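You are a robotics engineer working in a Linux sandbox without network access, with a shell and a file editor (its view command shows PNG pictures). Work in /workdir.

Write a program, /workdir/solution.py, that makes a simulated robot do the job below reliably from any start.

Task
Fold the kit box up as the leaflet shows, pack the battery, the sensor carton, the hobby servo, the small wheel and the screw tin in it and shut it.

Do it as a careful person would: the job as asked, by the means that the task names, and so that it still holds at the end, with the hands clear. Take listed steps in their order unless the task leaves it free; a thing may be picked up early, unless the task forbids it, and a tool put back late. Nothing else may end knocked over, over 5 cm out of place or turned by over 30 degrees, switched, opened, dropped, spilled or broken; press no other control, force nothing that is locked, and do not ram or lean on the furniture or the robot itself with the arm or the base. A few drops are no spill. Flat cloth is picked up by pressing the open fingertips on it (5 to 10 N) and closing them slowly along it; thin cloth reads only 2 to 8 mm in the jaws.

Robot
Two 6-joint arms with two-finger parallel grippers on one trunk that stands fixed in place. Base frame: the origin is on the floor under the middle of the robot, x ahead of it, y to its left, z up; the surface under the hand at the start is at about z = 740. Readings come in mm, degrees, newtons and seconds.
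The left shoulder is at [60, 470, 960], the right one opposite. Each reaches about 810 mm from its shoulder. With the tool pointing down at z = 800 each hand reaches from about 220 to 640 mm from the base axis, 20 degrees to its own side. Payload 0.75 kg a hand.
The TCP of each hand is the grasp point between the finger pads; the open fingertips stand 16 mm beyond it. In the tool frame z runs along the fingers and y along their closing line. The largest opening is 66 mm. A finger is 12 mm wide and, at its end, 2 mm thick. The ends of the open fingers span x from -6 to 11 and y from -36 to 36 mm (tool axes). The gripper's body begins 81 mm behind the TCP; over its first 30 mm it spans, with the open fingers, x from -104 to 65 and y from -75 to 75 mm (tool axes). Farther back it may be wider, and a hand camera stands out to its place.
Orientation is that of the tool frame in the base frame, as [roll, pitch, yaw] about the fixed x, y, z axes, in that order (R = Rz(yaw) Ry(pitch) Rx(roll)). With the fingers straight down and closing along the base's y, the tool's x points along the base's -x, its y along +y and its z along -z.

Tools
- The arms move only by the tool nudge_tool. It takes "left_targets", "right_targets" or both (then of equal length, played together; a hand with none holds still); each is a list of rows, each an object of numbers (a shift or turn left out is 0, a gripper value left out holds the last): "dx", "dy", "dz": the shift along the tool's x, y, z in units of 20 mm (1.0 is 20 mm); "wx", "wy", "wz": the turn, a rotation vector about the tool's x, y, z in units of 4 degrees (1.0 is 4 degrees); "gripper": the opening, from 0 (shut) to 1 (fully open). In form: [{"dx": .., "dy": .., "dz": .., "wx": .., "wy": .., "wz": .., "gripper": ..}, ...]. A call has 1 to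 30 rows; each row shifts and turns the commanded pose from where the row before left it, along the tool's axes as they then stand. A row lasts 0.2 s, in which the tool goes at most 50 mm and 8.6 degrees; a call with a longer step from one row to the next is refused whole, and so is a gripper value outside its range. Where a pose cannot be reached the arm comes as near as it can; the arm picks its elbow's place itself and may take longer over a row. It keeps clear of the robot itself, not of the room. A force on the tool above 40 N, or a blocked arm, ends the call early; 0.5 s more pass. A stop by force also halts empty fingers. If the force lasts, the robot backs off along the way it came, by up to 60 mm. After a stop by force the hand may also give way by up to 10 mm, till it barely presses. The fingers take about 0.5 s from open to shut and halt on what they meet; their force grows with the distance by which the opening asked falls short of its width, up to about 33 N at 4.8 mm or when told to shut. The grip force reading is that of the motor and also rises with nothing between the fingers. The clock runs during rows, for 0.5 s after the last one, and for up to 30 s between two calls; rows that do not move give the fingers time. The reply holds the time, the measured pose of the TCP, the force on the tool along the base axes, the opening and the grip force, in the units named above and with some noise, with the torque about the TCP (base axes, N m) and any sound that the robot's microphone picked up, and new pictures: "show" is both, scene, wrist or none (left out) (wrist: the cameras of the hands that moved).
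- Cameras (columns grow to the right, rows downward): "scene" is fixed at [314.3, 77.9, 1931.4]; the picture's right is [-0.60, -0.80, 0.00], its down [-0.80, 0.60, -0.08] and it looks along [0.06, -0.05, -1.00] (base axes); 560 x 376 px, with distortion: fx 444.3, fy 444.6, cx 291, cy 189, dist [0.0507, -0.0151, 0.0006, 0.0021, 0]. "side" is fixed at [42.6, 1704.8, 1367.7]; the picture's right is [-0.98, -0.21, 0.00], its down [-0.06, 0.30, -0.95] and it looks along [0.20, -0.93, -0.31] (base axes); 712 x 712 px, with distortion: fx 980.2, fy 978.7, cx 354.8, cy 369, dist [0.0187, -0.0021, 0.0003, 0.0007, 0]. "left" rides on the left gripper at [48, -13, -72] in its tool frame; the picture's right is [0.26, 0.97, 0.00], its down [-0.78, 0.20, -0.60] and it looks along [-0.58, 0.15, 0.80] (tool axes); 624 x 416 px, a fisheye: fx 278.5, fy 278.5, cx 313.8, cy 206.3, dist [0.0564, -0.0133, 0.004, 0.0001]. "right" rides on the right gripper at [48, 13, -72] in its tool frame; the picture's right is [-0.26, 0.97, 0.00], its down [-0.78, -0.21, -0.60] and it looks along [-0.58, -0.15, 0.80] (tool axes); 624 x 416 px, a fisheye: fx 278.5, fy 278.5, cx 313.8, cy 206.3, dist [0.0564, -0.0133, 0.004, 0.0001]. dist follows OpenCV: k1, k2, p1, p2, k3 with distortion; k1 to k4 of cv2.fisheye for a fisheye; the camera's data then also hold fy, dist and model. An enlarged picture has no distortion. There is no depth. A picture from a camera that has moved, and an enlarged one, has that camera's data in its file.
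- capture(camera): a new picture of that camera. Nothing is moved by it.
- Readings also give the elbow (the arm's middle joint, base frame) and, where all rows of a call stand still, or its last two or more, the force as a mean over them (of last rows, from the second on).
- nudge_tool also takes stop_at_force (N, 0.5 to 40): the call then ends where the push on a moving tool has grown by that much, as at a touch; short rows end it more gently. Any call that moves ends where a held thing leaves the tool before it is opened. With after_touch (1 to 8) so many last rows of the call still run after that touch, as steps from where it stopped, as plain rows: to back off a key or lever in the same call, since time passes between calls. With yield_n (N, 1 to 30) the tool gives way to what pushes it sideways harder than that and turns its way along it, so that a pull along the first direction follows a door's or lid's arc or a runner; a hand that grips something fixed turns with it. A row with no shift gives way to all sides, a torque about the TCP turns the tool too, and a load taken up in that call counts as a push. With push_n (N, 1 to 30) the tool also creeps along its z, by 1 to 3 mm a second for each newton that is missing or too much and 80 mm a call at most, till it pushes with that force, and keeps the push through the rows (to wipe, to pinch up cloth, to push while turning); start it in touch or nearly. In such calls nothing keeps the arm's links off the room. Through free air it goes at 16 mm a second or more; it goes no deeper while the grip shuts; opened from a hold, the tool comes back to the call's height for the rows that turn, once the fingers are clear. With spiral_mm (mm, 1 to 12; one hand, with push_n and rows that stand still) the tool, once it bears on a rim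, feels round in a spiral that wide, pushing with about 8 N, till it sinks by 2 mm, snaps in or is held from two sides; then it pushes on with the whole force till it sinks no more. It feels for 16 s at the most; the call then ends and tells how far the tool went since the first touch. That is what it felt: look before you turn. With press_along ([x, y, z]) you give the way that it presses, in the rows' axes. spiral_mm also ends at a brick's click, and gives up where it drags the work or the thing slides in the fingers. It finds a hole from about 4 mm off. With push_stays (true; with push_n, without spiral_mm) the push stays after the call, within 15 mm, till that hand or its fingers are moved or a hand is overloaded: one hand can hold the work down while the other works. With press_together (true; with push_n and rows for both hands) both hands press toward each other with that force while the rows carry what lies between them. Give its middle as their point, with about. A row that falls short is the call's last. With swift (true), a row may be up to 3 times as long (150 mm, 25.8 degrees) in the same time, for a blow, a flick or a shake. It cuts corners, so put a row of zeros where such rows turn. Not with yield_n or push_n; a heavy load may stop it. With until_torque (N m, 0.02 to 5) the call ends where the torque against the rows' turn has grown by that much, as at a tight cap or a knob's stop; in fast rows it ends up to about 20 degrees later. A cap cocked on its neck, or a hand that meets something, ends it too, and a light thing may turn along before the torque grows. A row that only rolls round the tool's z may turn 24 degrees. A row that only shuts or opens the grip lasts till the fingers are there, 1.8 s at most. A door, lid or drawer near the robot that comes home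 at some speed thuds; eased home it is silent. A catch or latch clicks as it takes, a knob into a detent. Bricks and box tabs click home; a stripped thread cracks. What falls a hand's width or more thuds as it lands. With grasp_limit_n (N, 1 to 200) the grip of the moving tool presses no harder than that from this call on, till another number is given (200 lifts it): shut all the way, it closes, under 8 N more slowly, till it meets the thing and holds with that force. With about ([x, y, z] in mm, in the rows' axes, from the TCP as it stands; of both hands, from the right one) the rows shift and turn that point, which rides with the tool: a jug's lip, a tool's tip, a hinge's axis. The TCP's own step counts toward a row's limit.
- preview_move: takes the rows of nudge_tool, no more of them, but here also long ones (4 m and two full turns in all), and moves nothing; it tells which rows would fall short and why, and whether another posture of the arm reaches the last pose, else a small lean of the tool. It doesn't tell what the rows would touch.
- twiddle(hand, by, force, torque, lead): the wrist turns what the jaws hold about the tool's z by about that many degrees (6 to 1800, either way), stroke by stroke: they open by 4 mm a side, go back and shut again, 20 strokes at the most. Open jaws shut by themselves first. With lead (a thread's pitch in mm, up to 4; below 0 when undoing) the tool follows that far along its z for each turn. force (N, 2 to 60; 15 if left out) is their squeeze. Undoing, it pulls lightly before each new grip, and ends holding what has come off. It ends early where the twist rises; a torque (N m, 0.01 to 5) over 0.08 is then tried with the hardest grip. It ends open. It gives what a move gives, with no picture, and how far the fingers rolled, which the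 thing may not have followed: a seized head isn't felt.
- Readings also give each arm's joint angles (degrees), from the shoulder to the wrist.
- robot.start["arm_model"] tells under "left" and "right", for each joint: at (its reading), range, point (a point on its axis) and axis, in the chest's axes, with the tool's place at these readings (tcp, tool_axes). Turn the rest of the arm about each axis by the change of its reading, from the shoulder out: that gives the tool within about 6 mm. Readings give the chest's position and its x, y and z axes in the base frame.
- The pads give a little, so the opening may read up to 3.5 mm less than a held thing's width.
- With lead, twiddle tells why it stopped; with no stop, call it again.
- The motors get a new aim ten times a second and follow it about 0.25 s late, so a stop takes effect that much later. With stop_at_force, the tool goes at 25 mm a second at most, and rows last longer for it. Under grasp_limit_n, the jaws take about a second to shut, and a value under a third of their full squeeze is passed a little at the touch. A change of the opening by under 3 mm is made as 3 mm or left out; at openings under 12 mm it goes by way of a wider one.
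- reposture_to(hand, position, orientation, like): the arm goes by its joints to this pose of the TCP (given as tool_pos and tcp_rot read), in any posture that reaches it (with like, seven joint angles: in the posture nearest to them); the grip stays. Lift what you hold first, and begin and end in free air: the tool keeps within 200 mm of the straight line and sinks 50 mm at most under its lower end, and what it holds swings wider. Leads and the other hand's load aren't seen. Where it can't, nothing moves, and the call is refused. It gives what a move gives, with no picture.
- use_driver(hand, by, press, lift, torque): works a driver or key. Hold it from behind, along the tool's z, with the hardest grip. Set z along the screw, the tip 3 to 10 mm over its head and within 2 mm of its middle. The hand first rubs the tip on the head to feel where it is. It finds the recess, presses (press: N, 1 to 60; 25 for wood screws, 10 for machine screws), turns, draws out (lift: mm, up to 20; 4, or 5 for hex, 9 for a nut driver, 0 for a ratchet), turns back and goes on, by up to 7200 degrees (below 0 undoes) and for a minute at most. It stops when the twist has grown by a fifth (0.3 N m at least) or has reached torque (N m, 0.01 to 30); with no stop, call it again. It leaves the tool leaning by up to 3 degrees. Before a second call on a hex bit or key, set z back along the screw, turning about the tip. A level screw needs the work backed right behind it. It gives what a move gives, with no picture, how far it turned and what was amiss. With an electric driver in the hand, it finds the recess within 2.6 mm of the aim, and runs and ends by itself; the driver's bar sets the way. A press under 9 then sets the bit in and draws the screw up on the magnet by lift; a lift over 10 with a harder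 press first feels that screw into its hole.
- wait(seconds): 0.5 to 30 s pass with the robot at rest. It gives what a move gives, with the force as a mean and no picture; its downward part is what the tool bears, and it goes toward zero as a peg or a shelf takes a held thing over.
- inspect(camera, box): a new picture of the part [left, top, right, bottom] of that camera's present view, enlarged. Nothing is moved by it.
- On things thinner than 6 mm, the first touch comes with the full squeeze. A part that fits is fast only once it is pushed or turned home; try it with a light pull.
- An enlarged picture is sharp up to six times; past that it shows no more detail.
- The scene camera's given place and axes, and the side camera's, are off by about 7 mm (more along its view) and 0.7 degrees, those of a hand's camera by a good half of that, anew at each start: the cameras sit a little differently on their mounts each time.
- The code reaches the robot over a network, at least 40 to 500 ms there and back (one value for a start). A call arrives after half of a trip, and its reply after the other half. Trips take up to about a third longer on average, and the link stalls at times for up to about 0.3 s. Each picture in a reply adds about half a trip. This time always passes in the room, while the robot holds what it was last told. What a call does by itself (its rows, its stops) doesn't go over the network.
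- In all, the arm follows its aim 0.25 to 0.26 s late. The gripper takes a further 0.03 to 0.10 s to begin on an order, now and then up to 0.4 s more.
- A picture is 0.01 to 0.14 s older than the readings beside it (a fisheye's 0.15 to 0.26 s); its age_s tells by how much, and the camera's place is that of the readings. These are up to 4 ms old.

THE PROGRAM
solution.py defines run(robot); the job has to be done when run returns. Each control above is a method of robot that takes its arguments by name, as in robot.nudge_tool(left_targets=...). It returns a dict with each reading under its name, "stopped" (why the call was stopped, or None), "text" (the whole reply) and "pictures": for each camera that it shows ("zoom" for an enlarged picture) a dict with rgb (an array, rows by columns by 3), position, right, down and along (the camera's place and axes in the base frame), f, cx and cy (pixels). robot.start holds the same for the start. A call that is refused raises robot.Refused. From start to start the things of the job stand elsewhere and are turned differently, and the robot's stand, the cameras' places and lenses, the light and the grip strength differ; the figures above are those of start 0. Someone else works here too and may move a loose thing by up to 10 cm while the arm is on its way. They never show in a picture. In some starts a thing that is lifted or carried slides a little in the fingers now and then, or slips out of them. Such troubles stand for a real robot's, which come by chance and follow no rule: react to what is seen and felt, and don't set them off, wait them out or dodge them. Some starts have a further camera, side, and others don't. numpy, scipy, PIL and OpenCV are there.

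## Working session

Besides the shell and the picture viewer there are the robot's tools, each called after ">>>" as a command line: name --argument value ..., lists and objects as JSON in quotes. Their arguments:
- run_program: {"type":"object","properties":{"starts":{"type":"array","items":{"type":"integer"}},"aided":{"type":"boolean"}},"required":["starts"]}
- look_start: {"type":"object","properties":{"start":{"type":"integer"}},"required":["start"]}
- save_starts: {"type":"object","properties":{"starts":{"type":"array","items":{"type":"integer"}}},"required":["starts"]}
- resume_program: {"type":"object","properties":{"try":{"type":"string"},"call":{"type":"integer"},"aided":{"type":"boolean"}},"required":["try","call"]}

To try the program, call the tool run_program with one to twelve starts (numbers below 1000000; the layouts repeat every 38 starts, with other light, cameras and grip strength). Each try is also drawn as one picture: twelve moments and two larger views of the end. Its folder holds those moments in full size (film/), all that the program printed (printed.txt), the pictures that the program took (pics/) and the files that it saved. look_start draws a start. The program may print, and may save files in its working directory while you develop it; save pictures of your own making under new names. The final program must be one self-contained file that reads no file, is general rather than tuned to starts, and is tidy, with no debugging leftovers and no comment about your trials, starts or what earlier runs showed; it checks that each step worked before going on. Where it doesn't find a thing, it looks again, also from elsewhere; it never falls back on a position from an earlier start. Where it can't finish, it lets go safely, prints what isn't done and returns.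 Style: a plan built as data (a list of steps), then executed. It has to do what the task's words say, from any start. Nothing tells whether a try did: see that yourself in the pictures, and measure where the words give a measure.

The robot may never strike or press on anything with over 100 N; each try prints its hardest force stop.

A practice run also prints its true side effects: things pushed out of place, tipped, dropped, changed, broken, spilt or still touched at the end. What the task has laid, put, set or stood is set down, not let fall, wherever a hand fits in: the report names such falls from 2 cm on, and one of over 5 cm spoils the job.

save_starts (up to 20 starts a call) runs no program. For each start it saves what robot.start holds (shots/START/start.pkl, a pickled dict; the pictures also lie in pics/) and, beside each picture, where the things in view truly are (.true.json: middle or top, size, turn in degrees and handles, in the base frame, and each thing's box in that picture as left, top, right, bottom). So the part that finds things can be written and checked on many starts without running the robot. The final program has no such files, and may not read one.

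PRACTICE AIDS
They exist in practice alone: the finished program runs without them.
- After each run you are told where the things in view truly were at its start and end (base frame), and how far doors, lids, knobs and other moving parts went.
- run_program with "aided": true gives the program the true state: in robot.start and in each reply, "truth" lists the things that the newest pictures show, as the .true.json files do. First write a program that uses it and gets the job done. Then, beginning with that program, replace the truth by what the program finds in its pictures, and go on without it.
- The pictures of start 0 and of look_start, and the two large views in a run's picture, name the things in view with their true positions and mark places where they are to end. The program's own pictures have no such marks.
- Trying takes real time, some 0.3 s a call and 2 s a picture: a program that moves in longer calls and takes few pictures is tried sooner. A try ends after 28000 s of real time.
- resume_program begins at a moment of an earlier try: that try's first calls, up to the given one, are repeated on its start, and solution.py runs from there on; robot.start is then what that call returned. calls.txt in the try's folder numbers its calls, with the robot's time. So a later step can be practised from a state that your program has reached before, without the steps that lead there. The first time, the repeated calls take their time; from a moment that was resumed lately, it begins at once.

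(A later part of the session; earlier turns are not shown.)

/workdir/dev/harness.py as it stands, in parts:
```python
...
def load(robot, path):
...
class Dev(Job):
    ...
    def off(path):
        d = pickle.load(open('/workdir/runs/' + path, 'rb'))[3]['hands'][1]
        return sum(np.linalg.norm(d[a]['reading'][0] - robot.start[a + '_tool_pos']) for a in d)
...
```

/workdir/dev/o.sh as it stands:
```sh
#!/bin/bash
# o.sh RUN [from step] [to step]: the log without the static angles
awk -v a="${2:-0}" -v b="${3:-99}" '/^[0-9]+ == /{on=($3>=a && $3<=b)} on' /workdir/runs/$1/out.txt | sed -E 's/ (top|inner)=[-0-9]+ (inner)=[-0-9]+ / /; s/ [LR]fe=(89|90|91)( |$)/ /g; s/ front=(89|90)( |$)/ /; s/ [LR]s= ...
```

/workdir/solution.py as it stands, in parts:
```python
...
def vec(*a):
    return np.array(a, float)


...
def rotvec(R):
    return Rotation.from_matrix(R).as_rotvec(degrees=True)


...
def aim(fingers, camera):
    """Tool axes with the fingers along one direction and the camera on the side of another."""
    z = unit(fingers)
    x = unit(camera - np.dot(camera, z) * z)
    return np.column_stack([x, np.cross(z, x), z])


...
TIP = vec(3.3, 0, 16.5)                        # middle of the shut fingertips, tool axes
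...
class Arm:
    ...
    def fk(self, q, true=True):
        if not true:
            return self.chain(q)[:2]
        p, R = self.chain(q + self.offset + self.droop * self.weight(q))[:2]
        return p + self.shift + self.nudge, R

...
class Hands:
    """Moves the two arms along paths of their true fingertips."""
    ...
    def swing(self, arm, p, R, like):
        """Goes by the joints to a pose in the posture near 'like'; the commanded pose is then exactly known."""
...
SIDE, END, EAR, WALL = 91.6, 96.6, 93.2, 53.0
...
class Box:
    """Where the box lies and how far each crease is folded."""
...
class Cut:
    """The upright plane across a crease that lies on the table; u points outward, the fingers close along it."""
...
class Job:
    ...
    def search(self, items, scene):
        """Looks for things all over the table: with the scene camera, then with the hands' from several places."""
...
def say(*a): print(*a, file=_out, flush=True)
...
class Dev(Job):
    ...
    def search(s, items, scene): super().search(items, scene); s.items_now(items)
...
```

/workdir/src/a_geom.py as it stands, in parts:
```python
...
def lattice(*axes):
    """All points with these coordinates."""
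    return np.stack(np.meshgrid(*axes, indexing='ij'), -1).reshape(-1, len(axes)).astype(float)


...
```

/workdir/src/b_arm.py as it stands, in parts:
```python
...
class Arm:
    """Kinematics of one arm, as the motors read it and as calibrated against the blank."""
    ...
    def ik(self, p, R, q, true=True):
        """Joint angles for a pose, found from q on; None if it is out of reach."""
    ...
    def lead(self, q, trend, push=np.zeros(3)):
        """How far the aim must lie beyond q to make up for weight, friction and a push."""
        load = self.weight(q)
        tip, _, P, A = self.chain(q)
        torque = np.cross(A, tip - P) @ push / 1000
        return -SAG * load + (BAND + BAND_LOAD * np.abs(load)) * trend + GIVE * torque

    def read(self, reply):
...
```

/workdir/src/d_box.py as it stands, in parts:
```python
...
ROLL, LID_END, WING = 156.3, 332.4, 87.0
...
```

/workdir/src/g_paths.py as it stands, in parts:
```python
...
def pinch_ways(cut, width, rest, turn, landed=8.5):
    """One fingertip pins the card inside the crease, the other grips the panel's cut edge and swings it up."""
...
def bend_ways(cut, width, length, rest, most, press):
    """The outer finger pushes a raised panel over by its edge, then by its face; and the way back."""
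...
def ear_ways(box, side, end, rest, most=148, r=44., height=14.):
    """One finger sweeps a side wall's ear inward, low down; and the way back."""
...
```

```bash
cd /workdir && ls shots | tr '\n' ' '; cat dev/mont.py; python3 dev/mont.py 5 380 $(for s in 3 8 16 19 22 26 27 29 35 1; do ls shots/$s/pics/*scene.png | head -1; done)
```

```text
0 1 10 11 12 13 14 15 16 17 18 19 2 20 21 22 23 24 25 26 27 28 29 3 30 31 32 33 34 35 36 37 4 5 6 7 8 9 import sys,glob,os
from PIL import Image, ImageDraw
def mont(files,out,cols=3,w=560,labels=None):
    ims=[f if not isinstance(f,str) else Image.open(f).convert('RGB') for f in files]
    ims=[i.resize((w,int(i.height*w/i.width)),Image.LANCZOS) for i in ims]
    h=max(i.height for i in ims); rows=(len(ims)+cols-1)//cols
    W=Image.new('RGB',(w*cols,h*rows))
    d=ImageDraw.Draw(W)
    for j,i in enumerate(ims):
        W.paste(i,(w*(j%cols),h*(j//cols)))
        t=labels[j] if labels else (os.path.basename(files[j]) if isinstance(files[j],str) else str(j))
        d.text((w*(j%cols)+3,h*(j//cols)+2),t,fill=(255,255,0))
    W.save(out)
if __name__=='__main__':
    cols=int(sys.argv[1]); w=int(sys.argv[2]); mont(sys.argv[3:],'/workdir/tmp/a.png',cols,w)
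```

View /workdir/tmp/a.png

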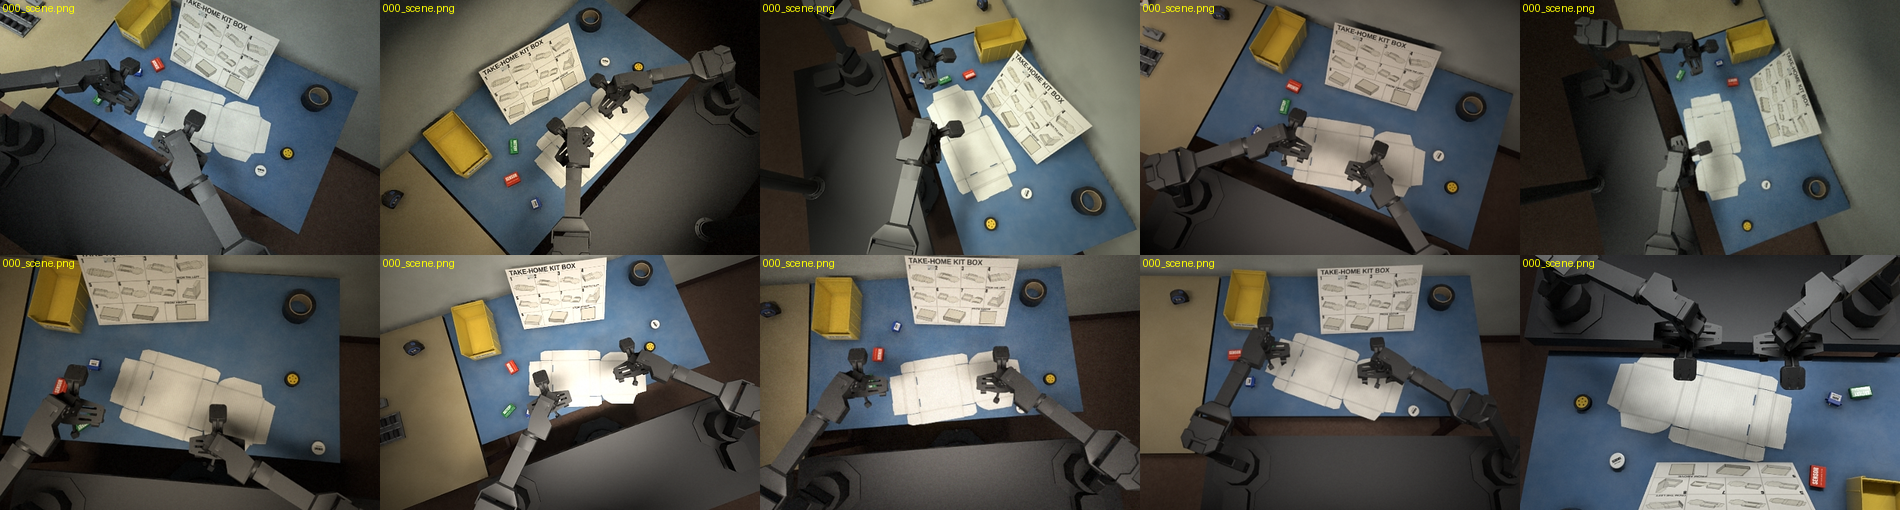

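```bash
cd /workdir && cat dev/build.sh && cat > dev/x4.py <<'E'
def run(robot):
    hands = Hands(robot)
    say('chest', robot.start['chest position'])
    for arm in hands.arms:
        hands.swing(arm, vec(330, arm.side * 200, 900), aim(-Z, Y * arm.side), arm.home)
    hands.swing(hands.right, vec(330, -400, 1000), aim(-Z, -Y), hands.right.home)
    arm = hands.left
    box = Box(368, 50, 180)
    first = True
    for pitch in (0, 12, 20):
      for tilt in (-10, -4, 2, 6):
        R = Cut(box, (SIDE, -50), (1, 0), (0, -1), pitch).R(tilt)
        out = []
        for z in (730, 740, 750, 770):
            xs = np.arange(290, 199, -4.)
            p0, R0 = arm.fk(arm.aimed, False); p0 = p0 - R0 @ TIP
            rows = []
            for x in xs:
                p1 = vec(x, 100, z) - R @ TIP
                v = np.r_[R0.T @ (p1 - p0) / 20, rotvec(R0.T @ R) / 4]
                rows.append(dict(zip(('dx', 'dy', 'dz', 'wx', 'wy', 'wz'), map(float, v)))); p0, R0 = p1, R
            r = robot.preview_move(left_targets=rows)
            if first: say(r['text'][:900]); first = False
            m = re.search(r"row (\d+)[^;]*?body", r['text'])
            out.append(xs[int(m[1]) - 1] if m else None)
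        say(pitch, tilt, out)
E
dev/build.sh - 23 dev/x4.py; tail -3 solution.py
```

```text
#!/bin/bash
# usage: build.sh [RESUME ck path or -] [LAST step] [extra files]   (dev build);  build.sh final
cd /workdir
if [ "$1" = final ]; then cat src/[a-h]_*.py > solution.py
else r=${1:--}; { cat src/[a-h]_*.py dev/harness.py "${@:3}"; [ "$r" = - ] && echo "RESUME = None" || echo "RESUME = '$r'"; echo "LAST = ${2:-99}"; } > solution.py; fi
python3 -m py_compile solution.py
        say(pitch, tilt, out)
RESUME = None
LAST = 23
```

>>> run_program --starts '[15,1]' --aided true

```text
start 15: the program ran to its end; ended at 11 s after 51 calls; force stops 0; side effects: none; picture: runs/072_start15/film.png
truly, at the start (base frame, mm): kit box middle [362.0, 133.0, 741.0], turned 177.0 degrees; battery middle [450.0, 559.0, 749.0], turned 120.0 degrees; kit box inside top [362.0, 131.0, 743.0], turned 177.0 degrees; sensor carton middle [306.0, 393.0, 750.0], turned -142.0 degrees; hobby servo middle [510.0, 344.0, 750.0], turned 99.0 degrees; small wheel middle [255.0, -309.0, 750.0], turned -163.0 degrees; screw tin middle [597.0, -202.0, 750.0], turned -105.0 degrees; kit box back wall middle [356.0, 10.0, 741.0], turned to -0.0 degrees (shut 90.0, open 0.0); kit box lid middle [349.0, -108.0, 741.0], turned to 0.0 degrees (shut 90.0, open 0.0); kit box right back ear middle [238.0, 17.0, 741.0], turned to 0.0 degrees (shut 90.0, open 0.0); kit box left back ear middle [473.0, 4.0, 741.0], turned to 0.0 degrees (shut 90.0, open 0.0); kit box right lid wing middle [241.0, -105.0, 741.0], turned to 0.0 degrees (shut 90.0, open 0.0); kit box left lid wing middle [457.0, -117.0, 741.0], turned to 0.0 degrees (shut 90.0, open 0.0); kit box lid flap middle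 [343.0, -221.0, 741.0], turned to 0.0 degrees (shut 90.0, open 0.0); kit box right side middle [244.0, 140.0, 741.0], turned to 0.0 degrees (shut 90.0, open 0.0); kit box left side middle [480.0, 127.0, 741.0], turned to 0.0 degrees (shut 90.0, open 0.0)
truly, at the end (base frame, mm): kit box middle [362.0, 133.0, 741.0], turned 177.0 degrees; battery middle [450.0, 559.0, 749.0], turned 120.0 degrees; kit box inside top [362.0, 131.0, 743.0], turned 177.0 degrees; sensor carton middle [306.0, 393.0, 750.0], turned -142.0 degrees; hobby servo middle [510.0, 344.0, 750.0], turned 99.0 degrees; small wheel middle [255.0, -309.0, 750.0], turned -163.0 degrees; screw tin middle [597.0, -202.0, 750.0], turned -105.0 degrees; kit box front wall middle [369.0, 256.0, 741.0], turned to -0.0 degrees (shut 90.0, open 0.0); kit box wall top middle [371.0, 286.0, 741.0], turned to -0.0 degrees (shut 90.0, open 0.0); kit box right front ear middle [251.0, 262.0, 741.0], turned to -0.0 degrees (shut 90.0, open 0.0); kit box right side middle [244.0, 140.0, 741.0], turned to 0.0 degrees (shut 90.0, open 0.0); kit box inner wall middle [372.0, 315.0, 741.0], turned to -0.0 degrees (shut 90.0, open 0.0); kit box left front ear middle [487.0, 249.0, 741.0], turned to -0.0 degrees (shut 90.0, open 0.0); kit box left side middle [480.0, 127.0, 741.0], turned to 0.0 degrees (shut 90.0, open 0.0); kit box back wall middle [356.0, 10.0, 741.0], turned to -0.0 degrees (shut 90.0, open 0.0); kit box right back ear middle [238.0, 17.0, 741.0], turned to 0.0 degrees (shut 90.0, open 0.0)
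truly, parts that move: kit box back wall turns from 90 (shut) to 0 (open) degrees: -0 at the start, -0 to -0 on the way, -0 at the end; kit box lid turns from 90 (shut) to 0 (open) degrees: 0 at the start, 0 to 0 on the way, 0 at the end; kit box right back ear turns from 90 (shut) to 0 (open) degrees: 0 at the start, 0 to 0 on the way, 0 at the end; kit box left back ear turns from 90 (shut) to 0 (open) degrees: 0 at the start, 0 to 0 on the way, 0 at the end; kit box right lid wing turns from 90 (shut) to 0 (open) degrees: 0 at the start, 0 to 0 on the way, 0 at the end; kit box left lid wing turns from 90 (shut) to 0 (open) degrees: 0 at the start, 0 to 0 on the way, 0 at the end; kit box lid flap turns from 90 (shut) to 0 (open) degrees: 0 at the start, 0 to 0 on the way, 0 at the end; kit box right side turns from 90 (shut) to 0 (open) degrees: 0 at the start, 0 to 0 on the way, 0 at the end

start 1: the program ran to its end; ended at 9 s after 51 calls; force stops 0; side effects: none; picture: runs/072_start1/film.png
truly, at the start (base frame, mm): kit box middle [373.0, 34.0, 741.0], turned 168.0 degrees; battery middle [309.0, 475.0, 749.0], turned -81.0 degrees; kit box inside top [372.0, 32.0, 743.0], turned 168.0 degrees; sensor carton middle [578.0, 318.0, 750.0], turned 172.0 degrees; hobby servo middle [338.0, 389.0, 750.0], turned -110.0 degrees; small wheel middle [364.0, -425.0, 750.0], turned -38.0 degrees; screw tin middle [546.0, -292.0, 750.0], turned 117.0 degrees; kit box right front ear middle [283.0, 178.0, 741.0], turned to -0.0 degrees (shut 90.0, open 0.0); kit box right back ear middle [232.0, -62.0, 741.0], turned to 0.0 degrees (shut 90.0, open 0.0); kit box back wall middle [347.0, -87.0, 741.0], turned to -0.0 degrees (shut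 90.0, open 0.0); kit box front wall middle [398.0, 154.0, 741.0], turned to -0.0 degrees (shut 90.0, open 0.0); kit box wall top middle [404.0, 184.0, 741.0], turned to -0.0 degrees (shut 90.0, open 0.0); kit box inner wall middle [411.0, 212.0, 741.0], turned to -0.0 degrees (shut 90.0, open 0.0); kit box right side middle [257.0, 58.0, 741.0], turned to 0.0 degrees (shut 90.0, open 0.0); kit box right lid wing middle [216.0, -183.0, 741.0], turned to 0.0 degrees (shut 90.0, open 0.0); kit box lid middle [323.0, -202.0, 741.0], turned to 0.0 degrees (shut 90.0, open 0.0)
truly, at the end (base frame, mm): kit box middle [373.0, 34.0, 741.0], turned 168.0 degrees; battery middle [309.0, 475.0, 749.0], turned -81.0 degrees; kit box inside top [372.0, 32.0, 743.0], turned 168.0 degrees; sensor carton middle [578.0, 318.0, 750.0], turned 172.0 degrees; hobby servo middle [338.0, 389.0, 750.0], turned -110.0 degrees; small wheel middle [364.0, -425.0, 750.0], turned -38.0 degrees; screw tin middle [546.0, -292.0, 750.0], turned 117.0 degrees; kit box right front ear middle [283.0, 178.0, 741.0], turned to -0.0 degrees (shut 90.0, open 0.0); kit box wall top middle [404.0, 184.0, 741.0], turned to -0.0 degrees (shut 90.0, open 0.0); kit box front wall middle [398.0, 154.0, 741.0], turned to -0.0 degrees (shut 90.0, open 0.0); kit box inner wall middle [411.0, 212.0, 741.0], turned to -0.0 degrees (shut 90.0, open 0.0); kit box right side middle [257.0, 58.0, 741.0], turned to 0.0 degrees (shut 90.0, open 0.0); kit box left front ear middle [514.0, 129.0, 741.0], turned to -0.0 degrees (shut 90.0, open 0.0); kit box lid flap middle [299.0, -313.0, 741.0], turned to 0.0 degrees (shut 90.0, open 0.0); kit box left side middle [488.0, 9.0, 741.0], turned to 0.0 degrees (shut 90.0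, open 0.0); kit box right back ear middle [232.0, -62.0, 741.0], turned to 0.0 degrees (shut 90.0, open 0.0)
truly, parts that move: kit box right front ear turns from 90 (shut) to 0 (open) degrees: -0 at the start, -0 to -0 on the way, -0 at the end; kit box right back ear turns from 90 (shut) to 0 (open) degrees: 0 at the start, 0 to 0 on the way, 0 at the end; kit box back wall turns from 90 (shut) to 0 (open) degrees: -0 at the start, -0 to -0 on the way, -0 at the end; kit box front wall turns from 90 (shut) to 0 (open) degrees: -0 at the start, -0 to -0 on the way, -0 at the end; kit box wall top turns from 90 (shut) to 0 (open) degrees: -0 at the start, -0 to -0 on the way, -0 at the end; kit box inner wall turns from 90 (shut) to 0 (open) degrees: -0 at the start, -0 to -0 on the way, -0 at the end; kit box right side turns from 90 (shut) to 0 (open) degrees: 0 at the start, 0 to 0 on the way, 0 at the end; kit box right lid wing turns from 90 (shut) to 0 (open) degrees: 0 at the start, 0 to 0 on the way, 0 at the end
```

```bash
cd /workdir && cat runs/072_start15/out.txt; tail -12 runs/072_start1/out.txt; head -1 runs/072_start1/out.txt
```

```text
chest [-0.1, 0.0, 959.9]
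left hand would fall short: row 16, 17, 18, 19, 20, 21, 22, 23 (row 16: the arm would meet the robot's body; short by 6.0 mm and 0.0 degrees; no clear posture reaches the last pose from here)
0 -10 [np.float64(230.0), np.float64(222.0), np.float64(222.0), np.float64(222.0)]
0 -4 [np.float64(242.0), np.float64(242.0), np.float64(226.0), np.float64(226.0)]
0 2 [np.float64(254.0), np.float64(250.0), np.float64(234.0), np.float64(234.0)]
0 6 [np.float64(258.0), np.float64(258.0), np.float64(258.0), np.float64(238.0)]
12 -10 [np.float64(230.0), np.float64(226.0), np.float64(222.0), np.float64(222.0)]
12 -4 [np.float64(242.0), np.float64(242.0), np.float64(230.0), np.float64(230.0)]
12 2 [np.float64(254.0), np.float64(250.0), np.float64(250.0), np.float64(234.0)]
12 6 [np.float64(258.0), np.float64(258.0), np.float64(258.0), np.float64(242.0)]
20 -10 [np.float64(230.0), np.float64(230.0), np.float64(222.0), np.float64(222.0)]
20 -4 [np.float64(242.0), np.float64(242.0), np.float64(238.0), np.float64(230.0)]
20 2 [np.float64(254.0), np.float64(250.0), np.float64(250.0), np.float64(234.0)]
20 6 [np.float64(262.0), np.float64(258.0), np.float64(258.0), np.float64(242.0)]
0 -10 [np.float64(230.0), np.float64(222.0), np.float64(222.0), np.float64(222.0)]
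0 -4 [np.float64(242.0), np.float64(242.0), np.float64(226.0), np.float64(226.0)]
0 2 [np.float64(254.0), np.float64(250.0), np.float64(234.0), np.float64(234.0)]
0 6 [np.float64(258.0), np.float64(258.0), np.float64(258.0), np.float64(238.0)]
12 -10 [np.float64(230.0), np.float64(226.0), np.float64(222.0), np.float64(222.0)]
12 -4 [np.float64(242.0), np.float64(242.0), np.float64(230.0), np.float64(230.0)]
12 2 [np.float64(254.0), np.float64(250.0), np.float64(250.0), np.float64(234.0)]
12 6 [np.float64(258.0), np.float64(258.0), np.float64(258.0), np.float64(242.0)]
20 -10 [np.float64(230.0), np.float64(230.0), np.float64(222.0), np.float64(222.0)]
20 -4 [np.float64(242.0), np.float64(242.0), np.float64(238.0), np.float64(230.0)]
20 2 [np.float64(254.0), np.float64(250.0), np.float64(250.0), np.float64(234.0)]
20 6 [np.float64(258.0), np.float64(258.0), np.float64(258.0), np.float64(242.0)]
chest [0.0, 0.1, 960.0]
```

```bash
cd /workdir && cat > tmp/body.py <<'E'
import sys; sys.path.insert(0,'/workdir/dev')
exec(open('/workdir/dev/off.py').read()); exec(open('/workdir/src/g_paths.py').read())
def need(arm, ways):
    q=vec(59*arm.side*arm.side,27,116,11,24,-41) ; worst=-1e9
    q=arm.q
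    arm.furniture=[]
    out=[]
    for w in ways:
        q=arm.ik(w.p,w.R,q0[arm.name]) 
        if q is None: continue
        p,R=arm.fk(q+arm.lead(q,np.zeros(6),w.push),False)
        P=p+lattice((-38,28),(-75,75),(-88,-120))@R.T
        low=P[:,2].min()
        out.append(175-P[:,0].min() - (16 if low>838 else 0) if low<870 else -99)
    return max(out)
for d in sorted(glob.glob('runs/06[5-9]_*')+glob.glob('runs/07[01]_*')+glob.glob('runs/05[56]_*')):
    cks=[pickle.load(open(f,'rb')) for f in glob.glob(d+'/ck_*.pkl')]
    cks=[c for c in cks if c[1]==1]
    if not cks: continue
    J=cks[0][3]; arms={}
    for n,a in J['hands'][1].items():
        arm=Arm.__new__(Arm); arm.__dict__.update(a); arms[n]=arm
    box=Box(388,50,180)
    q0={'left':vec(59,27,116,11,24,-41),'right':vec(63,26,115,8,15,-39)}
    cut=Cut(box,(SIDE,-50),(1,0),(0,-1),12)
    land,swing=pinch_ways(cut,51.7,0,32)
    r=[need(arms['left'],land),need(arms['left'],swing),need(arms['left'],bend_ways(cut,51.7,186,20,150,8)[0]),need(arms['left'],ear_ways(box,1,-1,-40)[0]),need(arms['right'],ear_ways(box,1,1,-40)[0])]
    box=Box(388,140,180); cut=Cut(box,(WING,282),(1,0),(0,1),12)
    r+= [need(arms['right'],sum(pinch_ways(cut,44.4,0,32),[])),need(arms['right'],bend_ways(cut,44.4,169,20,150,8)[0])]
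    print(d,(388+np.array(r)).round())
E
python3 tmp/body.py; grep -h "look" runs/071_start15/out.txt | head -5 | cut -c1-150;  grep -h "look" runs/071_start1/out.txt | sed -n '1,40p' | cut -c1-110 | awk 'NR%4==0'
```

```text
runs/056_start16 [371. 361. 367. 370. 377. 370. 362.]
runs/069_start2 [372. 363. 368. 371. 370. 366. 358.]
runs/069_start20 [379. 369. 375. 380. 375. 368. 361.]
runs/069_start36 [375. 365. 372. 376. 379. 371. 364.]
runs/069_start6 [387. 377. 384. 385. 370. 368. 359.]
runs/070_start18 [370. 361. 366. 367. 369. 365. 357.]
runs/070_start29 [375. 365. 371. 375. 377. 371. 364.]
runs/070_start33 [380. 371. 377. 383. 385. 377. 370.]
runs/071_start15 [374. 365. 371. 373. 379. 371. 364.]
runs/071_start16 [371. 362. 368. 371. 377. 370. 363.]
runs/071_start25 [374. 365. 371. 375. 381. 374. 367.]
runs/071_start27 [372. 363. 368. 372. 387. 378. 371.]
runs/071_start29 [375. 365. 371. 375. 378. 371. 364.]
runs/071_start36 [375. 365. 371. 376. 380. 372. 365.]
20  look r [358.7 134.3 177. ] err [-3.3  1.3  0. ] share 0.95/1   | 
24  look r [372.   60.8 179.2] err [-2.   0.8  0.2] share 0.94/1   | 
26  look l [370.6  60.2 179.1] err [-3.4  1.2  0.1] share 0.92/2 s72 Rs=1(0) | 
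36  look r [369.8  59.7 179.2] err [-4.2  0.7  0.2] share 0.94/1   | 
37  look l [370.3  58.6 179. ] err [-3.7 -0.4  0. ] share 0.89/2 s72 Rs=1(0) | 
25  look l [374.2  49.6 177.7] err [-3.8 -0.4 -0.3] share 0.88/2 s70 Rs=13(13) | Rs=13
41  look l [375.2  52.7 177.5] err [-2.8  2.7 -0.5] share 0.87/2 s71 Ls=7(6) | Rs=94 Rbe=-42 Ls=6
58  look l [372.5  52.5 178.8] err [-3.5  0.5 -0.2] share 0.81/2 s32 Lfe=89(87) Ls=86(85) | Rs=94 Rbe=-42 Ls=8
67  look l [372.2  52.8 179.5] err [-3.8  0.8 -0.5] share 0.76/1  Rs=94(92) Ls=92(92) Rfe=90(?) Lfe=89(87) | R
78  look l [371.5  53.3 179.3] err [-4.5  1.3 -0.7] share 0.79/2 s39 front=45(45) inner=15(17) | front=45 top=
94  look r [371.6  53.6 179.5] err [-5.4  1.6 -0.5] share 0.71/2 s21 Rbe=-42(?) | front=90 top=81 inner=98 Rs=
115  look r [365.7  56.3 180.3] err [-5.3  1.3 -0.7] share 0.76/1   | 
130  look r [367.7  53.1 180.6] err [-3.3  2.1 -0.4] share 0.65/10 s22 Rbe=-42(?) | front=90 top=81 inner=98 R
```

```bash
cd /workdir && dev/o.sh 071_start18 142 182 | cut -c1-170; dev/o.sh 071_start36 110 126 | cut -c1-170; dev/o.sh 071_start36 172 192 | cut -c1-170
```

```text
(no output)
```

```bash
cd /workdir && cat dev/o.sh; cat tmp/lg.py; awk '$1>=142 && $1<=182' runs/071_start18/out.txt | cut -c1-170;  awk '($1>=110 && $1<=126)||($1>=172 && $1<=192)' runs/071_start36/out.txt | cut -c1-170
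```

```text
#!/bin/bash
# o.sh RUN [from step] [to step]: the log without the static angles
awk -v a="${2:-0}" -v b="${3:-99}" '/^[0-9]+ == /{on=($3>=a && $3<=b)} on' /workdir/runs/$1/out.txt | sed -E 's/ (top|inner)=[-0-9]+ (inner)=[-0-9]+ / /; s/ [LR]fe=(89|90|91)( |$)/ /g; s/ front=(89|90)( |$)/ /; s/ [LR]s=(89|90|91)( |$)/ /g; s/  +/ /g; s/\[ /[/g' | cut -c1-230
import json,sys
run,a,b=sys.argv[1],int(sys.argv[2]),int(sys.argv[3]); names=sys.argv[4:]
for l in open('/workdir/runs/%s/log.jsonl'%run):
    d=json.loads(l)
    if a<=d['n']<=b:
        T={t['name']:t for t in d.get('truth',[])}
        print(d['n'],d['call'],d.get('clock'),*[(d.get(h+'_tool_pos'),d.get(h+'_tcp_rot'),d.get(h+'_force'),d.get(h+'_gripper_width')) for h in (['left','right'] if 'both' in names else ['right'] if 'right' in names else ['left'])],d.get('stopped') or '',d.get('heard') or '',*[(k,T[k].get('centre'),T[k].get('yaw')) for k in T if any(k.endswith(n) for n in names)])
142  look r [409.3 111.3 173.6] err [-3.7  1.3 -0.4] share 0.87/2 s33 flap=73(68) | flap=68 Rs=91 Rbe=90 Rw=96 Ls=91 Lbe=90 Lw=102
142 == 16 slide the box between the hands t=521
143  look r [407.8 114.7 174. ] err [-5.2  4.7 -0. ] share 0.67/1   | 
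144    miss [ 0.6 -4.   0.5] l [  1 -34   5] F[ 4 -4 21] w0 | r [ -1 252 153] F[ 0  1 -1] w66
145    miss [-0.2  1.9  0.6] l [  0 -34   5] F[ 5 -4 21] w0 | r [  0 284   4] F[ 0  1 17] w30
146 TROUBLE stopped in row 4 (left hand): the force on the tool passed its limit at 40 N (the readings are from after the stop); the commanded pose is now the measured on
146    at l [ -24 -131    5] F[-1  2  2] w0 | r [  9 185   4] F[2 2 1] w16
147   peek trouble front=90 top=84 inner=95 flap=68 Rfe=90 Rw=96 Lfe=90 Lw=102
153  look r [410.3 107.5 173.7] err [-4.7  5.5  0.7] share 0.69/1   | 
154    miss [ 3.2 -2.2  0.4] l [  3 -33   5] F[ 7 -5 22] w0 | r [  1 263 150] F[0 2 0] w66
155    miss [-0.8  4.8  0.4] l [  3 -33   5] F[ 5 -5 22] w0 | r [ -1 286   4] F[ 0  2 20] w32
157   peek trouble front=90 top=84 inner=95 flap=68 Rfe=90 Rw=96 Lfe=90 Lw=102
163  look r [411.3 100.7 173.5] err [-4.7  4.7  0.5] share 0.71/1   | 
164    miss [ 2.4 -1.   0.3] l [  2 -31   5] F[ 6 -3 21] w0 | r [  0 260 149] F[1 1 0] w66
165    miss [-1.7  2.4  0.4] l [  2 -31   5] F[ 4 -3 19] w0 | r [ -2 284   4] F[-1  0 17] w31
167   peek trouble front=90 top=84 inner=95 flap=68 Rs=91 Rfe=90 Lfe=90 Lw=102
173  look r [410.4  78.8 174.1] err [-5.6  4.8  1.1] share 0.74/1   | 
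174    miss [ 1.5 -2.4  0.3] l [  1 -33   5] F[ 6 -4 21] w0 | r [  2 261 150] F[ 3  2 -1] w66
175    miss [ 0.1 -0.3  0.7] l [  1 -33   5] F[ 2 -4 21] w0 | r [  0 281   4] F[ 0 -1 16] w24
177  look r [403.   18.9 176.6] err [-4.   3.9  0.6] share 0.88/1   | 
178    miss [ 1.  -2.9  0.7] l [  1 -33   5] F[ 3 -4 21] w0 | r [ -1 260 152] F[ 0  0 -2] w66
179    miss [0.  3.  0.8] l [  1 -33   5] F[ 3 -3 22] w0 | r [  0 285   4] F[ 1  1 20] w32
181  look r [394.7  11.6 177.9] err [-3.3  4.6 -0.1] share 0.76/1   | 
181   found again [394.7  11.6 177.9]
182  look r [395.9  11.3 177.6] err [-2.1  4.3 -0.4] share 0.81/1   | 
182 == 17 pack the battery t=638
110  look l [385.9 -58.   -2.2] err [-0.1 -4.  -1.2] share 0.60/10 s31 Lbe=95(95) | front=90 top=80 inner=99 Rs=91 Rfe=90 Rbe=90 Ls=91 Lfe=90 Lbe=95
110 == 12 slide the lid between the hands t=392
111  look l [387.  -58.6  -1.7] err [ 1.  -4.6 -0.7] share 0.79/1   | 
112    miss [-1.1 -1.2  0.1] l [ -1 251 150] F[ 2 -1 -1] w66 | r [ -1 -32   5] F[-3 -4 21] w0
113    miss [-4.5  2.6 -0.7] l [ -4 284   3] F[-3  3 19] w0 | r [ -1 -31   4] F[-2 -4 21] w0
114 TROUBLE stopped in row 12 (left hand): the force on the tool passed its limit at 40 N (the readings are from after the stop); the commanded pose is now the measured o
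114    at l [  4 303   3] F[ 1 -2  0] w0 | r [ -2 -16   6] F[-2 -2  0] w0
115   peek trouble front=90 top=82 inner=97 lid=1 Rs=91 Rfe=90 Ls=91 Lfe=90
121  look l [ 389.5 -117.5   -1.3] err [ 0.5 -4.5 -0.3] share 0.70/1   | 
122    miss [-2.3 -1.   0.6] l [ -2 252 150] F[-2  2  0] w66 | r [ -2 -31   5] F[-4 -4 20] w0
123    miss [-1.8  2.5 -0.7] l [ -2 284   3] F[-1  1 19] w0 | r [ -2 -31   5] F[-3 -2 20] w0
125  look l [ 391.2 -137.5   -0.4] err [ 1.2 -6.5 -0.4] share 0.68/1   | 
125   found again [ 391.2 -137.5   -0.4]
126  look l [ 390.1 -136.7   -0.6] err [ 0.1 -5.7 -0.6] share 0.72/1   | 
126 == 13 fold up the near wing t=437
172  look l [ 405.8 -119.3    6.6] err [-0.2 -3.3 -0.4] share 0.83/2 s39 flap=68(68) | flap=68 Rs=91 Rbe=90 Rw=100 Ls=91 Lbe=94 Lw=99
172 == 16 slide the box between the hands t=604
173  look l [ 408.8 -119.7    6.4] err [ 2.8 -3.7 -0.6] share 0.57/5   | 
174    miss [-1.6 -2.5  0.3] l [ -3 250 152] F[-2  1  1] w66 | r [ -2 -33   5] F[-4 -4 20] w0
175    miss [0.7 3.9 0.8] l [  1 286   4] F[ 0  1 17] w31 | r [ -1 -33   5] F[-4 -3 20] w0
176 TROUBLE stopped in row 11 (right hand): the force on the tool passed its limit at 40 N (the readings are from after the stop); the commanded pose is now the measured 
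176    at l [ -5 229   5] F[-2  0  1] w0 | r [ 16 -91   5] F[0 1 1] w0
177   peek trouble front=90 top=82 inner=97 flap=67 Rfe=90 Rw=100 Ls=91 Lfe=90
183  look l [402.7 -72.    5.8] err [ 1.7 -3.  -1.2] share 0.79/1   | 
184    miss [-3.1 -2.3 -0.2] l [ -1 257 151] F[-1  2  0] w66 | r [ -3 -33   4] F[-5 -4 20] w0
185    miss [1.1 2.6 1. ] l [  1 284   4] F[ 1  2 18] w31 | r [ -3 -33   4] F[-6 -4 20] w0
187  look l [400.7 -20.1   2.7] err [ 2.7 -4.1 -0.3] share 0.74/1   | 
188    miss [ 0.1 -2.8 -0.1] l [ -1 259 151] F[ 0 -1 -2] w66 | r [  0 -33   4] F[-4 -5 20] w0
189    miss [0.  0.6 0.8] l [  0 282   4] F[ 1  0 19] w32 | r [  0 -33   4] F[-2 -3 19] w0
191  look l [391.  -11.3   1.1] err [ 2.  -4.3 -0.9] share 0.75/1   | 
191   found again [391.  -11.3   1.1]
192  look l [390.5 -11.2   1.2] err [ 1.5 -4.2 -0.8] share 0.74/1   | 
192 == 17 pack the battery t=663
```

```bash
cd /workdir && dev/o.sh 071_start25 3 9 | cut -c1-190 | head -60; ls runs/071_start25 | grep -E "^[op]" | tr '\n' ' '; python3 dev/mont.py 3 640 runs/071_start25/o077.jpg runs/071_start25/o078.jpg runs/071_start25/o08*.jpg runs/071_start25/p102*
```

```text
31 == 3 fold up the near side t=87
33 look l [388.3 58.9 179.5] err [3.3 -0.1 -0.5] share 0.91/2 s70 Rs=1(0) | 
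35 miss [1. 3. -1.7] l [99 -72 105] F[-1 2 0] w66 | r [-31 50 3] F[3 5 28] w0
36 miss [1.1 -2.8 -1.5] l [117 -53 1] F[2 -4 29] w66 | r [-31 50 3] F[1 3 26] w0
38 miss [1.2 1.2 -0.5] l [117 -49 45] F[-2 3 -1] w66 | r [-31 50 3] F[0 1 26] w0
39 look l [389. 59. 179.5] err [4. -0. -0.5] share 0.88/2 s70 Rs=14(14) | Rs=14
40 miss [1.3 -1.8 0. ] l [117 -52 3] F[0 -2 25] w66 | r [-30 51 3] F[-1 -1 23] w0
42 miss [0.2 0.5 -0.7] l [116 -50 45] F[-2 2 -1] w66 | r [-30 51 3] F[-1 0 26] w0
43 look l [388.8 58.8 179.4] err [2.8 -0.2 -0.6] share 0.86/2 s68 Rs=23(23) | Rs=23
45 miss [2.6 -1.8 -0.2] l [29 -52 24] F[7 -5 20] w66 | r [-31 50 3] F[-3 2 24] w0
46 miss [1.3 -2.2 -1.7] l [26 -52 19] F[7 -4 21] w66 | r [-31 50 3] F[-3 0 24] w0
49 look l [388.9 59. 179.5] err [2.9 0. -0.5] share 0.93/2 s26 Rs=95(94) Rfe=-44(-40) Rbe=-40(-40) | Rs=94 Rfe=-40 Rbe=-40
49 == 4 fold up the far side t=150
50 look l [390.7 63.1 179.4] err [4.7 4.1 -0.6] share 0.83/2 s51 Ls=1(0) | Rs=94 Rbe=-40
51 miss [3.9 2. -1.8] l [-99 -67 106] F[4 0 -1] w66 | r [36 49 3] F[3 4 31] w0
52 miss [0.5 -2.2 -0.1] l [-116 -53 3] F[0 0 27] w66 | r [36 49 3] F[1 3 24] w0
54 miss [-0.6 -0.9 0.9] l [-117 -51 47] F[4 -3 0] w66 | r [37 49 3] F[-1 0 28] w0
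55 look l [387.9 64.5 180.3] err [3.9 3.5 -0.7] share 0.86/2 s70 Ls=16(16) | Rs=94 Rfe=-40 Rbe=-40 Ls=16
57 miss [-3.3 -1.4 3.2] l [-30 -52 28] F[-5 -2 18] w66 | r [35 49 3] F[1 -2 21] w0
58 miss [-3.4 -1.2 4.5] l [-28 -52 24] F[-2 -3 21] w66 | r [35 49 3] F[1 -2 24] w0
59 miss [-1.7 -1.2 0.9] l [-24 -52 18] F[-4 0 18] w66 | r [35 49 3] F[2 -1 25] w0
62 look l [386.1 63.3 181.4] err [4.1 1.3 -0.6] share 0.87/2 s60 Ls=96(95) Lfe=-44(-43) Lbe=-43(-43) | Rs=94 Rbe=-40 Ls=95 Lfe=-43 Lbe=-43
62 == 5 fold in the far front ear t=191
63 look l [385.4 63.5 181.4] err [3.4 1.5 -0.6] share 0.90/2 s17 Lfe=-43(?) Ls=95(95) | Rs=94 Rfe=-40 Rbe=-40 Ls=95 Lbe=-43
64 miss [-1.1 3.8 -1.7] l [0 -151 129] F[-1 1 0] w66 | r [-1 59 3] F[3 6 24] w0
65 miss [-4. -1. 1.9] l [-39 -68 17] F[3 -3 2] w30 | r [-1 59 3] F[1 3 26] w0
68 look l [385.9 63.9 181.4] err [3.9 1.9 -0.6] share 0.80/2 s30 Lfe=89(88) Ls=87(86) | Rs=94 Rbe=-40 Ls=86 Lfe=88 Lbe=-43
68 == 6 fold in the near front ear t=212
69 look l [386.5 63.3 181.4] err [4.5 1.3 -0.6] share 0.74/2 s14 Rfe=-41(?) Rs=95(94) | Rs=94 Rbe=-40 Ls=86 Lfe=88 Lbe=-43
70 miss [1.9 0.8 0. ] l [37 -66 16] F[1 -3 2] w31 | r [0 59 3] F[4 4 22] w0
73 look l [386.5 63.5 181.4] err [3.5 1.5 -0.6] share 0.76/2 s28 Rfe=91(89) Rs=85(83) | Rs=83 Rbe=-40 Ls=86 Lfe=88 Lbe=-43
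73 == 7 set the sides upright t=230
74 look l [386.9 63.1 181.5] err [3.9 1.1 -0.5] share 0.76/1 Rs=84(83) Ls=87(86) Rfe=91(89) Lfe=89(88) | Rs=83 Rbe=-40 Ls=86 Lfe=88 Lbe=-43
77 look l [385.4 64.7 181.7] err [3.4 1.7 -0.3] share 0.72/1 Rs=93(92) Ls=92(92) Rfe=91(89) Lfe=89(88) | Rs=92 Rbe=-40 Ls=92 Lfe=88 Lbe=-43
77 == 8 fold up the front wall t=245
78 look l [386.9 64.7 182.2] err [4.9 1.7 0.2] share 0.91/2 s39 inner=-0(0) front=1(0) | Rs=92 Rbe=-40 Ls=92 Lfe=88 Lbe=-43
79 miss [2.2 3.6 -1.3] l [-1 -166 110] F[1 -2 0] w66 | r [2 73 3] F[3 5 25] w0
80 miss [0.3 -0.7 0.4] l [0 -181 2] F[1 -2 25] w66 | r [2 73 3] F[3 4 25] w0
82 miss [-1. -1. -0.4] l [-1 -181 45] F[-2 1 -1] w65 | r [2 73 3] F[1 1 27] w0
83 look l [386.7 64.4 182.2] err [4.7 1.4 0.2] share 0.88/2 s29 inner=12(15) front=2(-0) | Rs=92 Rbe=-40 Ls=92 Lfe=88 Lbe=-43
87 look l [386.7 65.1 182. ] err [4.7 2.1 -0. ] share 0.38/10 s49 front=41(45) inner=126(17) | front=45 Rs=92 Rbe=-40 Ls=92 Lfe=88 Lbe=-43
87 == 9 fold down the inner wall t=280
88 look l [386.4 64.5 182.1] err [4.4 1.5 0.1] share 0.22/10 s51 front=41(45) inner=92(17) | front=45 Rs=92 Rbe=-40 Ls=92 Lfe=88 Lbe=-43
90 miss [-7.8 0.6 9.5] l [-53 -93 25] F[3 -4 12] w5 | r [1 74 3] F[0 0 23] w0
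91 miss [8.3 18.4 -46.2] l [-52 -93 25] F[2 -4 11] w5 | r [83 -71 10] F[-3 -1 4] w0
95 miss [-7. 6. -9.1] l [-52 -91 25] F[0 -2 11] w5 | r [68 -85 47] F[-3 -1 23] w0
97 miss [9. 18.1 -48.7] l [-52 -91 25] F[2 -3 12] w5 | r [84 -67 7] F[-3 -1 3] w0
101 TROUBLE the tabs did not click ['lock_front']
101 at l [-51 -90 93] F[-1 0 -2] w45 | r [1 101 128] F[-3 -3 -1] w0
102 peek trouble front=58 Rbe=-35 Ls=92 Lbe=-43
108 look r [388.7 39. 178.1] err [3.7 1. 0.1] share 0.43/5 | 
109 peek trouble Rs=82 Rbe=-35 Ls=92 Lbe=-43
113 look r [388.7 39. 178.1] err [3.7 1. 0.1] share 0.43/5 | 
114 peek trouble Rs=82 Rbe=-35 Ls=92 Lbe=-43
118 look r [388.7 39. 178.1] err [3.7 1. 0.1] share 0.43/5 | 
119 peek trouble Rs=82 Rbe=-35 Ls=92 Lbe=-43
119 GAVE UP fold down the inner wall
o027.jpg o031.jpg o033.jpg o039.jpg o043.jpg o049.jpg o050.jpg o055.jpg o062.jpg o063.jpg o068.jpg o069.jpg o073.jpg o074.jpg o077.jpg o078.jpg o083.jpg o087.jpg o088.jpg o108.jpg o113.jpg o118.jpg out.txt p102_trouble.jpg p109_trouble.jpg p114_trouble.jpg p119_trouble.jpg pics printed.txt 
```

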